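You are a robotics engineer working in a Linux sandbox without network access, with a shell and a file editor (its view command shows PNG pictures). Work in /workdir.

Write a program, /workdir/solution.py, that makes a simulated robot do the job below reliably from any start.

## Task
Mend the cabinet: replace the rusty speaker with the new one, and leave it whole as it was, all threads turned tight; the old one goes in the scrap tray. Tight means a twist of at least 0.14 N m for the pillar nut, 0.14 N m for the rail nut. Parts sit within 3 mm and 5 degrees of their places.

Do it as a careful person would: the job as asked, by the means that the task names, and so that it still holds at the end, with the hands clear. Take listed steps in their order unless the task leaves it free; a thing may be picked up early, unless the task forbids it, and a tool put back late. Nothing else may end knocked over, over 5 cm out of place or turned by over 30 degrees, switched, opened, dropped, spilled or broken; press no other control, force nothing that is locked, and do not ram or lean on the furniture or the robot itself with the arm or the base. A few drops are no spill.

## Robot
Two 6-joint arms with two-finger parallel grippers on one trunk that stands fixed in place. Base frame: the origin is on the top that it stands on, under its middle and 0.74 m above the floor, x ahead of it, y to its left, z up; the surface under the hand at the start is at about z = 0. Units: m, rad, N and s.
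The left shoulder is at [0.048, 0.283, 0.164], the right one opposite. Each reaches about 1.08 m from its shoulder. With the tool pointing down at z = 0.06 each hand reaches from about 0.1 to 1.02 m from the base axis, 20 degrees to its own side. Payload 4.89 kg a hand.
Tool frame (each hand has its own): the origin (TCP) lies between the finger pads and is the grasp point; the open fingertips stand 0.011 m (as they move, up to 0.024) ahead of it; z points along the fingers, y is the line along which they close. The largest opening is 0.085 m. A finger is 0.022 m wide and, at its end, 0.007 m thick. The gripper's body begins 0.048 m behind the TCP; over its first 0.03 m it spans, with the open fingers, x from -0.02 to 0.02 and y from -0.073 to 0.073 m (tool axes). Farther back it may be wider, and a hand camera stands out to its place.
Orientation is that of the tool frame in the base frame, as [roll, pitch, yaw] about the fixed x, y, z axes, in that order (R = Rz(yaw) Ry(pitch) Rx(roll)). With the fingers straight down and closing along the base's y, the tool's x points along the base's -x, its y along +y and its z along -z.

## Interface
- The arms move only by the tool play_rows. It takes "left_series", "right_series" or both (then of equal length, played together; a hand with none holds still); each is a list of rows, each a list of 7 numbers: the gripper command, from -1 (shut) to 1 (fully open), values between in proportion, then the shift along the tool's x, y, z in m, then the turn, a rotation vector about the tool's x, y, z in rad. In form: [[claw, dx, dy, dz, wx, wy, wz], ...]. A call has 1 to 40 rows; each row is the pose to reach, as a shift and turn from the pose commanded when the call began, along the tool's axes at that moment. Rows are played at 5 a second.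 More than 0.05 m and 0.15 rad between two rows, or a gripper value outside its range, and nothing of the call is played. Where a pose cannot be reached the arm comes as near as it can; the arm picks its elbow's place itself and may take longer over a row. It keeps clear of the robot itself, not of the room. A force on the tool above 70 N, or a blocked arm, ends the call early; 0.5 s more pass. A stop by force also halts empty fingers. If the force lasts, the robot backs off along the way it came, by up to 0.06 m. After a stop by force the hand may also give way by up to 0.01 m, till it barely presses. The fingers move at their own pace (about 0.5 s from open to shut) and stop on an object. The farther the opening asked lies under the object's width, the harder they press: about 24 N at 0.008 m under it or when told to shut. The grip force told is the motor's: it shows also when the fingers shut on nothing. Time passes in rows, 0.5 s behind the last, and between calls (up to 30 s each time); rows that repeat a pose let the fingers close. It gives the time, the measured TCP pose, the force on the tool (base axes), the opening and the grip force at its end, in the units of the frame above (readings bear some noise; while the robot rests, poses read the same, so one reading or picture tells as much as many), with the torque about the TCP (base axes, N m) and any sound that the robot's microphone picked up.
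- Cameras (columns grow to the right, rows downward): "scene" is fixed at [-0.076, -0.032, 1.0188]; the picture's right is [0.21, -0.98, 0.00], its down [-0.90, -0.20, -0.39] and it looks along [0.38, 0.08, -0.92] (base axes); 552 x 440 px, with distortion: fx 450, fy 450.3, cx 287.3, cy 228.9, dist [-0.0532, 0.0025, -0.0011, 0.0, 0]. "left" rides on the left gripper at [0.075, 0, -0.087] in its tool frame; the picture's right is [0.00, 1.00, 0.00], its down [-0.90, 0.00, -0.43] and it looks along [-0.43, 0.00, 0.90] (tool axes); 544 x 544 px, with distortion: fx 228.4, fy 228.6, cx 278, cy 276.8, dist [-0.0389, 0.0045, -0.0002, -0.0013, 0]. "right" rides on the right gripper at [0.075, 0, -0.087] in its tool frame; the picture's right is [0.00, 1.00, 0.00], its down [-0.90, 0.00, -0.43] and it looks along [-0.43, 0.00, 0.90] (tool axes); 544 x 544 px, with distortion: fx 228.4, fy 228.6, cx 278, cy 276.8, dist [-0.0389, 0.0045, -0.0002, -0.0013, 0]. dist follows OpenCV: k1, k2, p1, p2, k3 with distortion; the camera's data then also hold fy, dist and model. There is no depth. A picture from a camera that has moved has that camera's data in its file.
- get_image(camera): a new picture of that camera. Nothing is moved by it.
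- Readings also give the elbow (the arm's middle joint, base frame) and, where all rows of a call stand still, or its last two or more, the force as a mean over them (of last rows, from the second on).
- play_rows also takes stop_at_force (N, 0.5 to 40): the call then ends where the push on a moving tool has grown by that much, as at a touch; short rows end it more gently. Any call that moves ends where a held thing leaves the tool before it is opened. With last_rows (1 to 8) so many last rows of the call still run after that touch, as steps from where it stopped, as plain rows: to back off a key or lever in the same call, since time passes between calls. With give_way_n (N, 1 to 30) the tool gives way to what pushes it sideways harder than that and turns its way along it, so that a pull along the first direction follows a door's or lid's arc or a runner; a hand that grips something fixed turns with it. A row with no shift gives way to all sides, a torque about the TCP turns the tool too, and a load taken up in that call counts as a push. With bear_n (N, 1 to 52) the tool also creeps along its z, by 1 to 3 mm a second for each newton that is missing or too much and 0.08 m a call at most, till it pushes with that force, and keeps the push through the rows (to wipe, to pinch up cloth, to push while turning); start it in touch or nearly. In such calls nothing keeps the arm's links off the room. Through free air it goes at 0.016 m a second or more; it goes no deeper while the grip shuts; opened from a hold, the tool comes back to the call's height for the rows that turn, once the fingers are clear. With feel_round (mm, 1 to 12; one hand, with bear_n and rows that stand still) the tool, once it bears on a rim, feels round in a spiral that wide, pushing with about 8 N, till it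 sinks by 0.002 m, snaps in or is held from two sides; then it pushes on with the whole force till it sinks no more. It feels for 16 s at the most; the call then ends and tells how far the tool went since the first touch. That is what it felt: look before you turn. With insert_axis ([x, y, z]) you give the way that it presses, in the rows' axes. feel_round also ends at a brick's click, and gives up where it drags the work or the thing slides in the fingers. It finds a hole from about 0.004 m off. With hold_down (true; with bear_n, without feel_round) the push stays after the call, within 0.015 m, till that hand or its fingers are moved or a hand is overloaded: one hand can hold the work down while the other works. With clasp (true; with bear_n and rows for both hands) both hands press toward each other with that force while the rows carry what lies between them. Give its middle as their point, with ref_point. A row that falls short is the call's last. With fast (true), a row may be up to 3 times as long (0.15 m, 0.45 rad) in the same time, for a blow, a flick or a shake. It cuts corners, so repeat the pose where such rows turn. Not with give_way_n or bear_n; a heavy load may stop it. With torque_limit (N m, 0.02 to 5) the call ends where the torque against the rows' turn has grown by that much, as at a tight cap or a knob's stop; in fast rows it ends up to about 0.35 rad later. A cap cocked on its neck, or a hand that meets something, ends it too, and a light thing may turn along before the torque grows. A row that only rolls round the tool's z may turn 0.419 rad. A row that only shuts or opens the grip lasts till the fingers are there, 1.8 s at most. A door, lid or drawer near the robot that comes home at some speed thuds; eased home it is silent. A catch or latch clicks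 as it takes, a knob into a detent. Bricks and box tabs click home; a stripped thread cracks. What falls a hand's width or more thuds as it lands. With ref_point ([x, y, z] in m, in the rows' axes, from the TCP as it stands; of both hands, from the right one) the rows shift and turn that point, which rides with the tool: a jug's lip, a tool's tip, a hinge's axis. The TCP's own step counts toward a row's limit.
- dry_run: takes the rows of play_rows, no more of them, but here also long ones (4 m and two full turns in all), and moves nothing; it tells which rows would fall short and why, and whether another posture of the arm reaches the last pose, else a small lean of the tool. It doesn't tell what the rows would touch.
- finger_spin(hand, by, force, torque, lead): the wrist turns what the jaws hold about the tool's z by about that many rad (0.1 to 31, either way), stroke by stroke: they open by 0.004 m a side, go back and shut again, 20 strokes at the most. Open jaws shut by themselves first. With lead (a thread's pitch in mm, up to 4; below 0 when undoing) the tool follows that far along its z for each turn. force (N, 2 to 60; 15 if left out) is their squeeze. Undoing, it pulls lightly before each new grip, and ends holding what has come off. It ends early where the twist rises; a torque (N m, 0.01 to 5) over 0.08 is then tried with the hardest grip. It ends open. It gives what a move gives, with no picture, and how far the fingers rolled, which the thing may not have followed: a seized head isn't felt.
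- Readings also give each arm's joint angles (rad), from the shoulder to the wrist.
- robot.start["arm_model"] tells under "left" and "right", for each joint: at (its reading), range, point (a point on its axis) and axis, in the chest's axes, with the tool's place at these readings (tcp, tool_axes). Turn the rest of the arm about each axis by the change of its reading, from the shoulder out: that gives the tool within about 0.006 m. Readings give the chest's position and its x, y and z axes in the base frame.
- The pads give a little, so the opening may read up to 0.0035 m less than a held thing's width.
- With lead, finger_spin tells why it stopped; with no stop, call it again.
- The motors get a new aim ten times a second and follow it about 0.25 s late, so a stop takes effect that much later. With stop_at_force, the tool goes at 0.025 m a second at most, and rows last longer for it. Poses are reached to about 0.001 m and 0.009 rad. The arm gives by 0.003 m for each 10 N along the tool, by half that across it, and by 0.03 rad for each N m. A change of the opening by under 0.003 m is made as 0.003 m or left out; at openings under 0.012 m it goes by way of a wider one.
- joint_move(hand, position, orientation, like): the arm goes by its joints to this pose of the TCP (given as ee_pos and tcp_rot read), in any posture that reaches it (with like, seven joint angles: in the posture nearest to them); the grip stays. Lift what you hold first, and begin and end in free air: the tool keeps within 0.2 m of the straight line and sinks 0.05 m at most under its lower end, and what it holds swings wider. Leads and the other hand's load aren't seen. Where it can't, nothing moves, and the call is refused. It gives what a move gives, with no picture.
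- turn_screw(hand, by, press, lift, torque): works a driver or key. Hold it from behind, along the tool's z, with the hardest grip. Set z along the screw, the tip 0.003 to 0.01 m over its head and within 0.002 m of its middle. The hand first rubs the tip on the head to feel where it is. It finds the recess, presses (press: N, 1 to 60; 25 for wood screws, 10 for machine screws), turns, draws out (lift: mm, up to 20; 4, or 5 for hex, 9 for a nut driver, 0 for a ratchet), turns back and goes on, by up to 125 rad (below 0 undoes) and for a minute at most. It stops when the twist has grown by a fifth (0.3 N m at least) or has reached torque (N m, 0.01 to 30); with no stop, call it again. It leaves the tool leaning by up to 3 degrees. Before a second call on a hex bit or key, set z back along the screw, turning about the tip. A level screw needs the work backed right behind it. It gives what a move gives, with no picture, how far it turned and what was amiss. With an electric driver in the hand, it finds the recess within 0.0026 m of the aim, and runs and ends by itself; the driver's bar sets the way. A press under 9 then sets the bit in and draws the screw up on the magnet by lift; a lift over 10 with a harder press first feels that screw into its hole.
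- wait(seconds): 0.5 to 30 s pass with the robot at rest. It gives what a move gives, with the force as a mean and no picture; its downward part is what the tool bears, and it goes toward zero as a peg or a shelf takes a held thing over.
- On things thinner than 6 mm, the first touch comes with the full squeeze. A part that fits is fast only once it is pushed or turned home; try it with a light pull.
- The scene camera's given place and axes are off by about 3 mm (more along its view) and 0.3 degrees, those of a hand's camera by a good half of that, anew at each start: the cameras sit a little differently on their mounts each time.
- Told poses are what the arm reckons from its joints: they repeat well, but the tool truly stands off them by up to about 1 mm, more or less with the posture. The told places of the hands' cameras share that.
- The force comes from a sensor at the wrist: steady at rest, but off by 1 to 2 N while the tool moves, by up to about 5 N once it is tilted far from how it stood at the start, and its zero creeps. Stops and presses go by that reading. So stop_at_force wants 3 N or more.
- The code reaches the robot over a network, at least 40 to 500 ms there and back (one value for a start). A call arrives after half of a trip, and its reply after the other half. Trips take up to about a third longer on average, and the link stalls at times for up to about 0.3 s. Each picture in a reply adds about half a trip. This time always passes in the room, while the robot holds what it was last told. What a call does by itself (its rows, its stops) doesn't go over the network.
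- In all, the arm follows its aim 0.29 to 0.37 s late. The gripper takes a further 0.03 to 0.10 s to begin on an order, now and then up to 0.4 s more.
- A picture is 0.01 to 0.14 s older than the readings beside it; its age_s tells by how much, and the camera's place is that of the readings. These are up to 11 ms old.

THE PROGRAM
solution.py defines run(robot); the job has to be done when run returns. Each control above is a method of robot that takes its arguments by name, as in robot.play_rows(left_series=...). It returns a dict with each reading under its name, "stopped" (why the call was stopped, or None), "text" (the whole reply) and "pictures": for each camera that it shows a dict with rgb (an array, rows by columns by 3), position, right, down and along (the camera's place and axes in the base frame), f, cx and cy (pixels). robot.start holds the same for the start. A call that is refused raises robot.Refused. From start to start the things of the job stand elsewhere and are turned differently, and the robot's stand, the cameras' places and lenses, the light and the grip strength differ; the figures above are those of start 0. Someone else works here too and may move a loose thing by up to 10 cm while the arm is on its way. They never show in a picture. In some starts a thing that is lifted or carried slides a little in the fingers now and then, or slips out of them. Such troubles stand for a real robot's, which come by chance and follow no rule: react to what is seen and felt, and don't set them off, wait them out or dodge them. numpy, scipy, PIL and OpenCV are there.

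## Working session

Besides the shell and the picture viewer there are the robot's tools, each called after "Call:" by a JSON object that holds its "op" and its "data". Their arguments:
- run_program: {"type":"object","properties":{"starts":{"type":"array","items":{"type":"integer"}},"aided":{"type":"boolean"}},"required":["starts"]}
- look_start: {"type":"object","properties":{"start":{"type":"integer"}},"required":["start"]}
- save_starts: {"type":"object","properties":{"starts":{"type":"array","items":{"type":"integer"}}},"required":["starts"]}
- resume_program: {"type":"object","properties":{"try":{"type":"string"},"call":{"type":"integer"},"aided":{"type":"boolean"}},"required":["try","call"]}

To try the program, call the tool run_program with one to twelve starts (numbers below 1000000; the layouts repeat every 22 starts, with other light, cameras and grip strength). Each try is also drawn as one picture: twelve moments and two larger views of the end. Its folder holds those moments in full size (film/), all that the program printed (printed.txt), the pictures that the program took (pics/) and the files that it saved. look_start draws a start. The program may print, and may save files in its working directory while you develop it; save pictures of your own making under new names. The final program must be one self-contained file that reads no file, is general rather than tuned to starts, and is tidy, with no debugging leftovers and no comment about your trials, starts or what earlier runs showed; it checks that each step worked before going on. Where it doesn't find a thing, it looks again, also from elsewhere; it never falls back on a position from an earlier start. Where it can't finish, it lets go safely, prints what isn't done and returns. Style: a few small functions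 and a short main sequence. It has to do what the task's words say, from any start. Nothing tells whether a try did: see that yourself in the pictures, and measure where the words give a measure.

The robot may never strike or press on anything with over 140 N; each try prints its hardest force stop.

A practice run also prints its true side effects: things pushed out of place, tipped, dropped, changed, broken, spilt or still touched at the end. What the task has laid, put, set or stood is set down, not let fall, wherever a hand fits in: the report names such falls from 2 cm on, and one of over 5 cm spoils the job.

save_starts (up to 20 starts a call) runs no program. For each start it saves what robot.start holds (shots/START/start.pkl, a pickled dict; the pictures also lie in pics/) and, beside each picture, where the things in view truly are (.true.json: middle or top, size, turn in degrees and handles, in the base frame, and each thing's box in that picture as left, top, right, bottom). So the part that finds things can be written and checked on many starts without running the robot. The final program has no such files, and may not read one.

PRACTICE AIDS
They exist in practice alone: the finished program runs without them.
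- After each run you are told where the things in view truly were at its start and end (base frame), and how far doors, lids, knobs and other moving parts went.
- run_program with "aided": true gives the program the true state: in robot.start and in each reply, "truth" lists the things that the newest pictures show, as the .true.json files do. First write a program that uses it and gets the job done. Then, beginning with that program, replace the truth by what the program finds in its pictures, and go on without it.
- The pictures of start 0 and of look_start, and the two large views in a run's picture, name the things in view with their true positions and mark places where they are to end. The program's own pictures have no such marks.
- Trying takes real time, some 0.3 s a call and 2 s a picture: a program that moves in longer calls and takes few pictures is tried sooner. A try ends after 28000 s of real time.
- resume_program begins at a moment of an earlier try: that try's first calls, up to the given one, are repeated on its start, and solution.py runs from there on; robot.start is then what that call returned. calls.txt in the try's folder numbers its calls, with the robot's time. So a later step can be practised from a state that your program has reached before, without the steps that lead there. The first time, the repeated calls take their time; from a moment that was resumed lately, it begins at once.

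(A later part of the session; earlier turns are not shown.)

View /tmp/m.png

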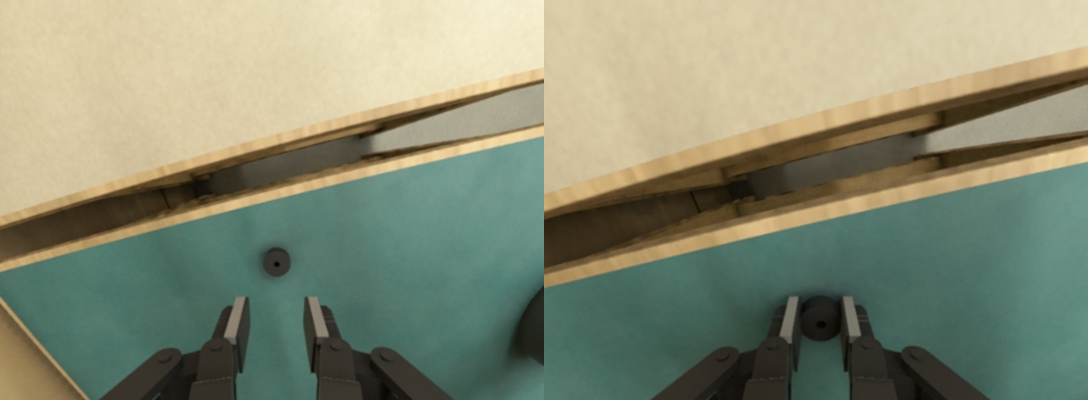

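Call:
{"op": "run_program", "data": {"starts": [109,110,111,112,113,114,115,116,117,118,119,120]}}

```text
start 109: the program ran to its end; ended at 1459 s after 609 calls; force stops 0; side effects: none; picture: runs/033_start109/film.png
truly, at the start (base frame, m): practice cabinet middle [0.228, -0.035, 0.054], turned -109.0 degrees; new speaker middle [0.063, 0.245, 0.026], turned -102.0 degrees; back rail middle [0.216, -0.031, 0.09], turned -109.0 degrees; pillar nut middle [0.191, 0.023, 0.05], turned -109.0 degrees; pillar nut middle [0.27, -0.005, 0.05], turned -109.0 degrees; pillar nut middle [0.163, -0.057, 0.05], turned -109.0 degrees; pillar nut middle [0.242, -0.084, 0.05], turned -109.0 degrees; rail nut middle [0.259, 0.091, 0.104], turned -109.0 degrees; rail nut middle [0.174, -0.153, 0.104], turned -109.0 degrees; rusty speaker middle [0.216, -0.031, 0.042], turned -109.0 degrees; scrap tray top [0.243, 0.25, 0.004], turned -90.0 degrees; leaflet middle [0.526, -0.079, 0.133], turned -96.0 degrees; scrap tray middle [0.243, 0.25, 0.014], turned -90.0 degrees
truly, at the end (base frame, m): practice cabinet middle [0.227, -0.036, 0.054], turned -109.0 degrees; new speaker middle [0.215, -0.032, 0.042], turned -109.0 degrees; back rail middle [0.215, -0.032, 0.09], turned -109.0 degrees; pillar nut middle [0.189, 0.021, 0.05], turned -107.0 degrees; pillar nut middle [0.268, -0.006, 0.05], turned -88.0 degrees; pillar nut middle [0.162, -0.058, 0.05], turned -128.0 degrees; pillar nut middle [0.241, -0.086, 0.05], turned -90.0 degrees; rail nut middle [0.257, 0.09, 0.104], turned -127.0 degrees; rail nut middle [0.173, -0.154, 0.104], turned -101.0 degrees; rusty speaker middle [0.242, 0.25, 0.03], turned -90.0 degrees; scrap tray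 middle [0.243, 0.25, 0.014], turned -90.0 degrees; leaflet middle [0.526, -0.079, 0.133], turned -96.0 degrees
A pillar nut is tight at 0.28 N m.
A pillar nut is tight at 0.26 N m.
A pillar nut is tight at 0.25 N m.
A pillar nut is tight at 0.24 N m.
A rail nut is tight at 0.25 N m.
A rail nut is tight at 0.30 N m.
The speaker is replaced and all nuts are tight.

start 110: the program ran to its end; ended at 1333 s after 635 calls; force stops 0; side effects: none; picture: runs/033_start110/film.png
truly, at the start (base frame, m): practice cabinet middle [0.2, -0.043, 0.054], turned -96.0 degrees; new speaker middle [0.081, 0.194, 0.026], turned -62.0 degrees; back rail middle [0.187, -0.042, 0.09], turned -96.0 degrees; pillar nut middle [0.15, 0.004, 0.05], turned -96.0 degrees; pillar nut middle [0.233, -0.004, 0.05], turned -96.0 degrees; pillar nut middle [0.141, -0.079, 0.05], turned -96.0 degrees; pillar nut middle [0.225, -0.088, 0.05], turned -96.0 degrees; rail nut middle [0.2, 0.087, 0.104], turned -96.0 degrees; rail nut middle [0.174, -0.17, 0.104], turned -96.0 degrees; rusty speaker middle [0.187, -0.042, 0.042], turned -96.0 degrees; scrap tray top [0.243, 0.25, 0.004], turned -90.0 degrees; leaflet middle [0.521, 0.088, 0.133], turned -104.0 degrees; scrap tray middle [0.243, 0.25, 0.014], turned -90.0 degrees
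truly, at the end (base frame, m): practice cabinet middle [0.198, -0.044, 0.054], turned -96.0 degrees; new speaker middle [0.185, -0.043, 0.042], turned -96.0 degrees; back rail middle [0.185, -0.042, 0.09], turned -95.0 degrees; pillar nut middle [0.147, 0.003, 0.05], turned -81.0 degrees; pillar nut middle [0.231, -0.005, 0.05], turned -78.0 degrees; pillar nut middle [0.139, -0.081, 0.05], turned -79.0 degrees; pillar nut middle [0.223, -0.089, 0.05], turned -82.0 degrees; rail nut middle [0.198, 0.085, 0.104], turned -86.0 degrees; rail nut middle [0.172, -0.171, 0.104], turned -89.0 degrees; rusty speaker middle [0.242, 0.249, 0.03], turned -90.0 degrees; scrap tray middle [0.243, 0.25, 0.014], turned -90.0 degrees; leaflet middle [0.521, 0.088, 0.133], turned -104.0 degrees
A pillar nut is tight at 0.31 N m.
A pillar nut is tight at 0.24 N m.
A pillar nut is tight at 0.29 N m.
A pillar nut is tight at 0.26 N m.
A rail nut is tight at 0.24 N m.
A rail nut is tight at 0.27 N m.
The speaker is replaced and all nuts are tight.

start 111: the program ran to its end; ended at 1298 s after 602 calls; force stops 0; side effects: none; picture: runs/033_start111/film.png
truly, at the start (base frame, m): practice cabinet middle [0.217, -0.028, 0.054], turned -92.0 degrees; new speaker middle [0.045, 0.22, 0.026], turned -102.0 degrees; back rail middle [0.204, -0.028, 0.09], turned -92.0 degrees; pillar nut middle [0.164, 0.016, 0.05], turned -92.0 degrees; pillar nut middle [0.248, 0.012, 0.05], turned -92.0 degrees; pillar nut middle [0.161, -0.068, 0.05], turned -92.0 degrees; pillar nut middle [0.245, -0.072, 0.05], turned -92.0 degrees; rail nut middle [0.21, 0.101, 0.104], turned -92.0 degrees; rail nut middle [0.199, -0.157, 0.104], turned -92.0 degrees; rusty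 speaker middle [0.204, -0.028, 0.042], turned -92.0 degrees; scrap tray top [0.243, 0.25, 0.004], turned -90.0 degrees; leaflet middle [0.517, -0.096, 0.133], turned -89.0 degrees
truly, at the end (base frame, m): practice cabinet middle [0.215, -0.029, 0.054], turned -92.0 degrees; new speaker middle [0.203, -0.029, 0.042], turned -92.0 degrees; back rail middle [0.203, -0.029, 0.09], turned -92.0 degrees; pillar nut middle [0.162, 0.015, 0.05], turned -94.0 degrees; pillar nut middle [0.246, 0.012, 0.05], turned -93.0 degrees; pillar nut middle [0.158, -0.069, 0.05], turned -73.0 degrees; pillar nut middle [0.242, -0.072, 0.05], turned -50.0 degrees; rail nut middle [0.207, 0.1, 0.104], turned -106.0 degrees; rail nut middle [0.197, -0.158, 0.104], turned -79.0 degrees; rusty speaker middle [0.245, 0.25, 0.03], turned -90.0 degrees; scrap tray middle [0.243, 0.25, 0.014], turned -90.0 degrees; leaflet middle [0.517, -0.096, 0.133], turned -89.0 degrees
A pillar nut is tight at 0.25 N m.
A pillar nut is tight at 0.25 N m.
A pillar nut is tight at 0.24 N m.
A pillar nut is tight at 0.27 N m.
A rail nut is tight at 0.32 N m.
A rail nut is tight at 0.26 N m.
The speaker is replaced and all nuts are tight.

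start 112: the program ran to its end; ended at 1276 s after 610 calls; force stops 0; side effects: none; picture: runs/033_start112/film.png
truly, at the start (base frame, m): practice cabinet middle [0.198, -0.034, 0.054], turned -88.0 degrees; new speaker middle [0.05, 0.221, 0.026], turned -101.0 degrees; back rail middle [0.185, -0.034, 0.09], turned -88.0 degrees; pillar nut middle [0.142, 0.006, 0.05], turned -88.0 degrees; pillar nut middle [0.226, 0.009, 0.05], turned -88.0 degrees; pillar nut middle [0.145, -0.078, 0.05], turned -88.0 degrees; pillar nut middle [0.229, -0.075, 0.05], turned -88.0 degrees; rail nut middle [0.18, 0.095, 0.104], turned -88.0 degrees; rail nut middle [0.191, -0.163, 0.104], turned -88.0 degrees; rusty speaker middle [0.185, -0.034, 0.042], turned -88.0 degrees; scrap tray top [0.243, 0.25, 0.004], turned -90.0 degrees; leaflet middle [0.519, 0.016, 0.133], turned -76.0 degrees; scrap tray middle [0.243, 0.25, 0.014], turned -90.0 degrees
truly, at the end (base frame, m): practice cabinet middle [0.195, -0.036, 0.054], turned -88.0 degrees; new speaker middle [0.183, -0.037, 0.042], turned -88.0 degrees; back rail middle [0.183, -0.037, 0.09], turned -88.0 degrees; pillar nut middle [0.139, 0.003, 0.05], turned -85.0 degrees; pillar nut middle [0.223, 0.007, 0.05], turned -72.0 degrees; pillar nut middle [0.143, -0.081, 0.05], turned -66.0 degrees; pillar nut middle [0.227, -0.077, 0.05], turned -48.0 degrees; rail nut middle [0.177, 0.092, 0.104], turned -78.0 degrees; rail nut middle [0.188, -0.166, 0.104], turned -53.0 degrees; rusty speaker middle [0.243, 0.249, 0.03], turned -90.0 degrees; scrap tray top [0.243, 0.25, 0.004], turned -90.0 degrees; scrap tray middle [0.243, 0.25, 0.014], turned -90.0 degrees; leaflet middle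 [0.519, 0.016, 0.133], turned -76.0 degrees
A pillar nut is tight at 0.32 N m.
A pillar nut is tight at 0.26 N m.
A pillar nut is tight at 0.27 N m.
A pillar nut is tight at 0.25 N m.
A rail nut is tight at 0.28 N m.
A rail nut is tight at 0.29 N m.
The speaker is replaced and all nuts are tight.

start 113: the program ran to its end; ended at 1385 s after 608 calls; force stops 0; side effects: none; picture: runs/033_start113/film.png
truly, at the start (base frame, m): practice cabinet middle [0.231, -0.025, 0.054], turned -72.0 degrees; new speaker middle [0.045, 0.247, 0.026], turned -67.0 degrees; back rail middle [0.219, -0.028, 0.09], turned -72.0 degrees; pillar nut middle [0.166, -0.002, 0.05], turned -72.0 degrees; pillar nut middle [0.245, 0.025, 0.05], turned -72.0 degrees; pillar nut middle [0.192, -0.082, 0.05], turned -72.0 degrees; pillar nut middle [0.272, -0.055, 0.05], turned -72.0 degrees; rail nut middle [0.178, 0.094, 0.104], turned -72.0 degrees; rail nut middle [0.259, -0.151, 0.104], turned -72.0 degrees; rusty speaker middle [0.219, -0.028, 0.042], turned -72.0 degrees; scrap tray top [0.243, 0.25, 0.004], turned -90.0 degrees; leaflet middle [0.516, -0.032, 0.133], turned -86.0 degrees; scrap tray middle [0.243, 0.25, 0.014], turned -90.0 degrees
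truly, at the end (base frame, m): practice cabinet middle [0.228, -0.027, 0.054], turned -72.0 degrees; new speaker middle [0.216, -0.031, 0.042], turned -72.0 degrees; back rail middle [0.216, -0.031, 0.09], turned -72.0 degrees; pillar nut middle [0.163, -0.004, 0.05], turned -50.0 degrees; pillar nut middle [0.243, 0.022, 0.05], turned -15.0 degrees; pillar nut middle [0.189, -0.084, 0.05], turned -28.0 degrees; pillar nut middle [0.269, -0.057, 0.05], turned -22.0 degrees; rail nut middle [0.176, 0.092, 0.104], turned -30.0 degrees; rail nut middle [0.256, -0.153, 0.104], turned -19.0 degrees; rusty speaker middle [0.243, 0.249, 0.03], turned -89.0 degrees; scrap tray top [0.243, 0.25, 0.004], turned -90.0 degrees; scrap tray middle [0.243, 0.25, 0.014], turned -90.0 degrees; leaflet middle [0.516, -0.032, 0.133], turned -86.0 degrees
A pillar nut is tight at 0.26 N m.
A pillar nut is tight at 0.29 N m.
A pillar nut is tight at 0.29 N m.
A pillar nut is tight at 0.26 N m.
A rail nut is tight at 0.32 N m.
A rail nut is tight at 0.24 N m.
The speaker is replaced and all nuts are tight.

start 114: the program ran to its end; ended at 1483 s after 625 calls; force stops 0; side effects: none; picture: runs/033_start114/film.png
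truly, at the start (base frame, m): practice cabinet middle [0.227, -0.027, 0.054], turned -91.0 degrees; new speaker middle [0.05, 0.222, 0.026], turned -77.0 degrees; back rail middle [0.214, -0.027, 0.09], turned -91.0 degrees; pillar nut middle [0.173, 0.016, 0.05], turned -91.0 degrees; pillar nut middle [0.257, 0.014, 0.05], turned -91.0 degrees; pillar nut middle [0.171, -0.068, 0.05], turned -91.0 degrees; pillar nut middle [0.255, -0.069, 0.05], turned -91.0 degrees; rail nut middle [0.216, 0.102, 0.104], turned -91.0 degrees; rail nut middle [0.211, -0.156, 0.104], turned -91.0 degrees; rusty speaker middle [0.214, -0.027, 0.042], turned -91.0 degrees; scrap tray top [0.243, 0.25, 0.004], turned -90.0 degrees; leaflet middle [0.468, 0.008, 0.133], turned -91.0 degrees; scrap tray middle [0.243, 0.25, 0.014], turned -90.0 degrees
truly, at the end (base frame, m): practice cabinet middle [0.223, -0.029, 0.054], turned -91.0 degrees; new speaker middle [0.21, -0.029, 0.042], turned -91.0 degrees; back rail middle [0.21, -0.029, 0.09], turned -91.0 degrees; pillar nut middle [0.17, 0.014, 0.05], turned -96.0 degrees; pillar nut middle [0.254, 0.012, 0.05], turned -95.0 degrees; pillar nut middle [0.168, -0.07, 0.05], turned -75.0 degrees; pillar nut middle [0.252, -0.072, 0.05], turned -50.0 degrees; rail nut middle [0.214, 0.1, 0.104], turned -101.0 degrees; rail nut middle [0.207, -0.158, 0.104], turned -62.0 degrees; rusty speaker middle [0.243, 0.249, 0.03], turned -90.0 degrees; scrap tray middle [0.243, 0.25, 0.014], turned -90.0 degrees; leaflet middle [0.468, 0.008, 0.133], turned -91.0 degrees
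A pillar nut is tight at 0.25 N m.
A pillar nut is tight at 0.25 N m.
A pillar nut is tight at 0.23 N m.
A pillar nut is tight at 0.25 N m.
A rail nut is tight at 0.26 N m.
A rail nut is tight at 0.25 N m.
The speaker is replaced and all nuts are tight.

start 115: the program ran to its end; ended at 1386 s after 612 calls; force stops 0; side effects: none; picture: runs/033_start115/film.png
truly, at the start (base frame, m): practice cabinet middle [0.209, -0.035, 0.054], turned -93.0 degrees; new speaker middle [0.058, 0.183, 0.026], turned -101.0 degrees; back rail middle [0.196, -0.034, 0.09], turned -93.0 degrees; pillar nut middle [0.156, 0.01, 0.05], turned -93.0 degrees; pillar nut middle [0.24, 0.006, 0.05], turned -93.0 degrees; pillar nut middle [0.152, -0.074, 0.05], turned -93.0 degrees; pillar nut middle [0.236, -0.078, 0.05], turned -93.0 degrees; rail nut middle [0.203, 0.095, 0.104], turned -93.0 degrees; rail nut middle [0.19, -0.163, 0.104], turned -93.0 degrees; rusty speaker middle [0.196, -0.034, 0.042], turned -93.0 degrees; scrap tray top [0.243, 0.25, 0.004], turned -90.0 degrees; leaflet middle [0.497, -0.09, 0.133], turned -101.0 degrees; scrap tray middle [0.243, 0.25, 0.014], turned -90.0 degrees
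truly, at the end (base frame, m): practice cabinet middle [0.207, -0.036, 0.054], turned -93.0 degrees; new speaker middle [0.195, -0.035, 0.042], turned -93.0 degrees; back rail middle [0.195, -0.035, 0.09], turned -93.0 degrees; pillar nut middle [0.155, 0.009, 0.05], turned -75.0 degrees; pillar nut middle [0.239, 0.004, 0.05], turned -75.0 degrees; pillar nut middle [0.15, -0.075, 0.05], turned -77.0 degrees; pillar nut middle [0.234, -0.079, 0.05], turned -62.0 degrees; rail nut middle [0.202, 0.094, 0.104], turned -86.0 degrees; rail nut middle [0.187, -0.164, 0.104], turned -55.0 degrees; rusty speaker middle [0.243, 0.248, 0.03], turned -90.0 degrees; scrap tray middle [0.243, 0.25, 0.014], turned -90.0 degrees; leaflet middle [0.497, -0.09, 0.133], turned -101.0 degrees
A pillar nut is tight at 0.28 N m.
A pillar nut is tight at 0.25 N m.
A pillar nut is tight at 0.28 N m.
A pillar nut is tight at 0.25 N m.
A rail nut is tight at 0.25 N m.
A rail nut is tight at 0.30 N m.
The speaker is replaced and all nuts are tight.

start 116: the program ran to its end; ended at 1461 s after 619 calls; force stops 0; side effects: none; picture: runs/033_start116/film.png
truly, at the start (base frame, m): practice cabinet middle [0.226, -0.001, 0.054], turned -88.0 degrees; new speaker middle [0.024, 0.232, 0.026], turned -77.0 degrees; back rail middle [0.214, -0.001, 0.09], turned -88.0 degrees; pillar nut middle [0.17, 0.039, 0.05], turned -88.0 degrees; pillar nut middle [0.254, 0.042, 0.05], turned -88.0 degrees; pillar nut middle [0.174, -0.045, 0.05], turned -88.0 degrees; pillar nut middle [0.258, -0.042, 0.05], turned -88.0 degrees; rail nut middle [0.208, 0.127, 0.104], turned -88.0 degrees; rail nut middle [0.219, -0.13, 0.104], turned -88.0 degrees; rusty speaker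 middle [0.214, -0.001, 0.042], turned -88.0 degrees; scrap tray top [0.243, 0.25, 0.004], turned -90.0 degrees; leaflet middle [0.496, -0.061, 0.133], turned -82.0 degrees
truly, at the end (base frame, m): practice cabinet middle [0.224, -0.002, 0.054], turned -88.0 degrees; new speaker middle [0.212, -0.002, 0.042], turned -88.0 degrees; back rail middle [0.211, -0.003, 0.09], turned -88.0 degrees; pillar nut middle [0.168, 0.038, 0.05], turned -94.0 degrees; pillar nut middle [0.252, 0.041, 0.05], turned -70.0 degrees; pillar nut middle [0.171, -0.046, 0.05], turned -101.0 degrees; pillar nut middle [0.255, -0.043, 0.05], turned -39.0 degrees; rail nut middle [0.207, 0.126, 0.104], turned -95.0 degrees; rail nut middle [0.216, -0.132, 0.104], turned -52.0 degrees; rusty speaker middle [0.244, 0.249, 0.03], turned -90.0 degrees; scrap tray middle [0.243, 0.25, 0.014], turned -90.0 degrees; leaflet middle [0.496, -0.061, 0.133], turned -82.0 degrees
A pillar nut is tight at 0.28 N m.
A pillar nut is tight at 0.24 N m.
A pillar nut is tight at 0.27 N m.
A pillar nut is tight at 0.26 N m.
A rail nut is tight at 0.25 N m.
A rail nut is tight at 0.26 N m.
The speaker is replaced and all nuts are tight.

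start 117: the program ran to its end; ended at 1472 s after 621 calls; force stops 0; side effects: none; picture: runs/033_start117/film.png
truly, at the start (base frame, m): practice cabinet middle [0.213, -0.043, 0.054], turned -85.0 degrees; new speaker middle [0.071, 0.224, 0.026], turned -101.0 degrees; back rail middle [0.201, -0.044, 0.09], turned -85.0 degrees; pillar nut middle [0.156, -0.006, 0.05], turned -85.0 degrees; pillar nut middle [0.239, 0.001, 0.05], turned -85.0 degrees; pillar nut middle [0.162, -0.089, 0.05], turned -85.0 degrees; pillar nut middle [0.246, -0.083, 0.05], turned -85.0 degrees; rail nut middle [0.19, 0.084, 0.104], turned -85.0 degrees; rail nut middle [0.211, -0.173, 0.104], turned -85.0 degrees; rusty speaker middle [0.201, -0.044, 0.042], turned -85.0 degrees; leaflet middle [0.512, -0.081, 0.133], turned -84.0 degrees
truly, at the end (base frame, m): practice cabinet middle [0.21, -0.047, 0.054], turned -86.0 degrees; new speaker middle [0.198, -0.048, 0.042], turned -86.0 degrees; back rail middle [0.198, -0.048, 0.09], turned -86.0 degrees; pillar nut middle [0.153, -0.008, 0.05], turned -66.0 degrees; pillar nut middle [0.237, -0.003, 0.05], turned -43.0 degrees; pillar nut middle [0.159, -0.092, 0.05], turned -41.0 degrees; pillar nut middle [0.243, -0.087, 0.05], turned -44.0 degrees; rail nut middle [0.189, 0.081, 0.104], turned -92.0 degrees; rail nut middle [0.207, -0.176, 0.104], turned -53.0 degrees; rusty speaker middle [0.242, 0.249, 0.03], turned -90.0 degrees; scrap tray middle [0.243, 0.25, 0.014], turned -90.0 degrees; leaflet middle [0.512, -0.081, 0.133], turned -84.0 degrees
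A pillar nut is tight at 0.25 N m.
A pillar nut is tight at 0.25 N m.
A pillar nut is tight at 0.27 N m.
A pillar nut is tight at 0.28 N m.
A rail nut is tight at 0.27 N m.
A rail nut is tight at 0.25 N m.
The speaker is replaced and all nuts are tight.

start 118: the program ran to its end; ended at 1392 s after 600 calls; force stops 0; side effects: none; picture: runs/033_start118/film.png
truly, at the start (base frame, m): practice cabinet middle [0.192, -0.064, 0.054], turned -87.0 degrees; new speaker middle [0.06, 0.161, 0.026], turned -79.0 degrees; back rail middle [0.18, -0.065, 0.09], turned -87.0 degrees; pillar nut middle [0.136, -0.025, 0.05], turned -87.0 degrees; pillar nut middle [0.22, -0.021, 0.05], turned -87.0 degrees; pillar nut middle [0.14, -0.108, 0.05], turned -87.0 degrees; pillar nut middle [0.224, -0.105, 0.05], turned -87.0 degrees; rail nut middle [0.174, 0.064, 0.104], turned -87.0 degrees; rail nut middle [0.186, -0.193, 0.104], turned -87.0 degrees; rusty speaker middle [0.18, -0.065, 0.042], turned -87.0 degrees; scrap tray top [0.243, 0.25, 0.004], turned -90.0 degrees; leaflet middle [0.461, -0.054, 0.133], turned -89.0 degrees
truly, at the end (base frame, m): practice cabinet middle [0.19, -0.067, 0.054], turned -88.0 degrees; new speaker middle [0.178, -0.067, 0.042], turned -88.0 degrees; back rail middle [0.178, -0.068, 0.09], turned -88.0 degrees; pillar nut middle [0.134, -0.027, 0.05], turned -79.0 degrees; pillar nut middle [0.218, -0.023, 0.05], turned -85.0 degrees; pillar nut middle [0.138, -0.111, 0.05], turned -85.0 degrees; pillar nut middle [0.222, -0.107, 0.05], turned -74.0 degrees; rail nut middle [0.173, 0.062, 0.104], turned -100.0 degrees; rail nut middle [0.183, -0.196, 0.104], turned -60.0 degrees; rusty speaker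 middle [0.242, 0.248, 0.03], turned -90.0 degrees; scrap tray middle [0.243, 0.25, 0.014], turned -90.0 degrees; leaflet middle [0.461, -0.054, 0.133], turned -89.0 degrees
A pillar nut is tight at 0.32 N m.
A pillar nut is tight at 0.24 N m.
A pillar nut is tight at 0.25 N m.
A pillar nut is tight at 0.26 N m.
A rail nut is tight at 0.26 N m.
A rail nut is tight at 0.29 N m.
The speaker is replaced and all nuts are tight.

start 119: the program ran to its end; ended at 1357 s after 623 calls; force stops 0; side effects: none; picture: runs/033_start119/film.png
truly, at the start (base frame, m): practice cabinet middle [0.207, -0.024, 0.054], turned -79.0 degrees; new speaker middle [0.034, 0.246, 0.026], turned -77.0 degrees; back rail middle [0.195, -0.026, 0.09], turned -79.0 degrees; pillar nut middle [0.146, 0.007, 0.05], turned -79.0 degrees; pillar nut middle [0.228, 0.023, 0.05], turned -79.0 degrees; pillar nut middle [0.162, -0.076, 0.05], turned -79.0 degrees; pillar nut middle [0.244, -0.059, 0.05], turned -79.0 degrees; rail nut middle [0.17, 0.1, 0.104], turned -79.0 degrees; rail nut middle [0.22, -0.153, 0.104], turned -79.0 degrees; rusty speaker middle [0.195, -0.026, 0.042], turned -79.0 degrees; scrap tray top [0.243, 0.25, 0.004], turned -90.0 degrees; leaflet middle [0.536, -0.149, 0.133], turned -86.0 degrees
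truly, at the end (base frame, m): practice cabinet middle [0.205, -0.025, 0.054], turned -79.0 degrees; new speaker middle [0.193, -0.027, 0.042], turned -79.0 degrees; back rail middle [0.193, -0.027, 0.09], turned -79.0 degrees; pillar nut middle [0.143, 0.006, 0.05], turned -62.0 degrees; pillar nut middle [0.226, 0.022, 0.05], turned -54.0 degrees; pillar nut middle [0.159, -0.077, 0.05], turned -39.0 degrees; pillar nut middle [0.242, -0.061, 0.05], turned -68.0 degrees; rail nut middle [0.168, 0.099, 0.104], turned -81.0 degrees; rail nut middle [0.217, -0.154, 0.104], turned -33.0 degrees; rusty speaker middle [0.243, 0.25, 0.03], turned -90.0 degrees; scrap tray middle [0.243, 0.25, 0.014], turned -90.0 degrees
A pillar nut is tight at 0.30 N m.
A pillar nut is tight at 0.27 N m.
A pillar nut is tight at 0.30 N m.
A pillar nut is tight at 0.24 N m.
A rail nut is tight at 0.24 N m.
A rail nut is tight at 0.28 N m.
The speaker is replaced and all nuts are tight.

start 120: the program ran to its end; ended at 1425 s after 647 calls; force stops 0; side effects: none; picture: runs/033_start120/film.png
truly, at the start (base frame, m): practice cabinet middle [0.235, -0.028, 0.054], turned -109.0 degrees; back rail middle [0.223, -0.024, 0.09], turned -109.0 degrees; pillar nut middle [0.197, 0.029, 0.05], turned -109.0 degrees; pillar nut middle [0.277, 0.002, 0.05], turned -109.0 degrees; pillar nut middle [0.17, -0.05, 0.05], turned -109.0 degrees; pillar nut middle [0.249, -0.078, 0.05], turned -109.0 degrees; rail nut middle [0.266, 0.098, 0.104], turned -109.0 degrees; rail nut middle [0.181, -0.146, 0.104], turned -109.0 degrees; rusty speaker middle [0.223, -0.024, 0.042], turned -109.0 degrees; leaflet middle [0.515, 0.032, 0.133], turned -89.0 degrees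; scrap tray middle [0.243, 0.25, 0.014], turned -90.0 degrees
truly, at the end (base frame, m): practice cabinet middle [0.233, -0.031, 0.054], turned -110.0 degrees; new speaker middle [0.221, -0.027, 0.042], turned -110.0 degrees; back rail middle [0.221, -0.026, 0.09], turned -110.0 degrees; pillar nut middle [0.195, 0.027, 0.05], turned -112.0 degrees; pillar nut middle [0.274, -0.001, 0.05], turned -114.0 degrees; pillar nut middle [0.167, -0.052, 0.05], turned -114.0 degrees; pillar nut middle [0.246, -0.08, 0.05], turned -110.0 degrees; rail nut middle [0.264, 0.095, 0.104], turned -130.0 degrees; rail nut middle [0.177, -0.148, 0.104], turned -114.0 degrees; rusty speaker middle [0.243, 0.25, 0.03], turned -90.0 degrees; scrap tray middle [0.243, 0.25, 0.014], turned -90.0 degrees; leaflet middle [0.515, 0.032, 0.133], turned -89.0 degrees
the rusty speaker slipped out of the fingers
A pillar nut is tight at 0.25 N m.
A pillar nut is tight at 0.25 N m.
A pillar nut is tight at 0.28 N m.
A pillar nut is tight at 0.24 N m.
the rail slipped out of the fingers
A rail nut is tight at 0.27 N m.
A rail nut is tight at 0.29 N m.
The speaker is replaced and all nuts are tight.
```

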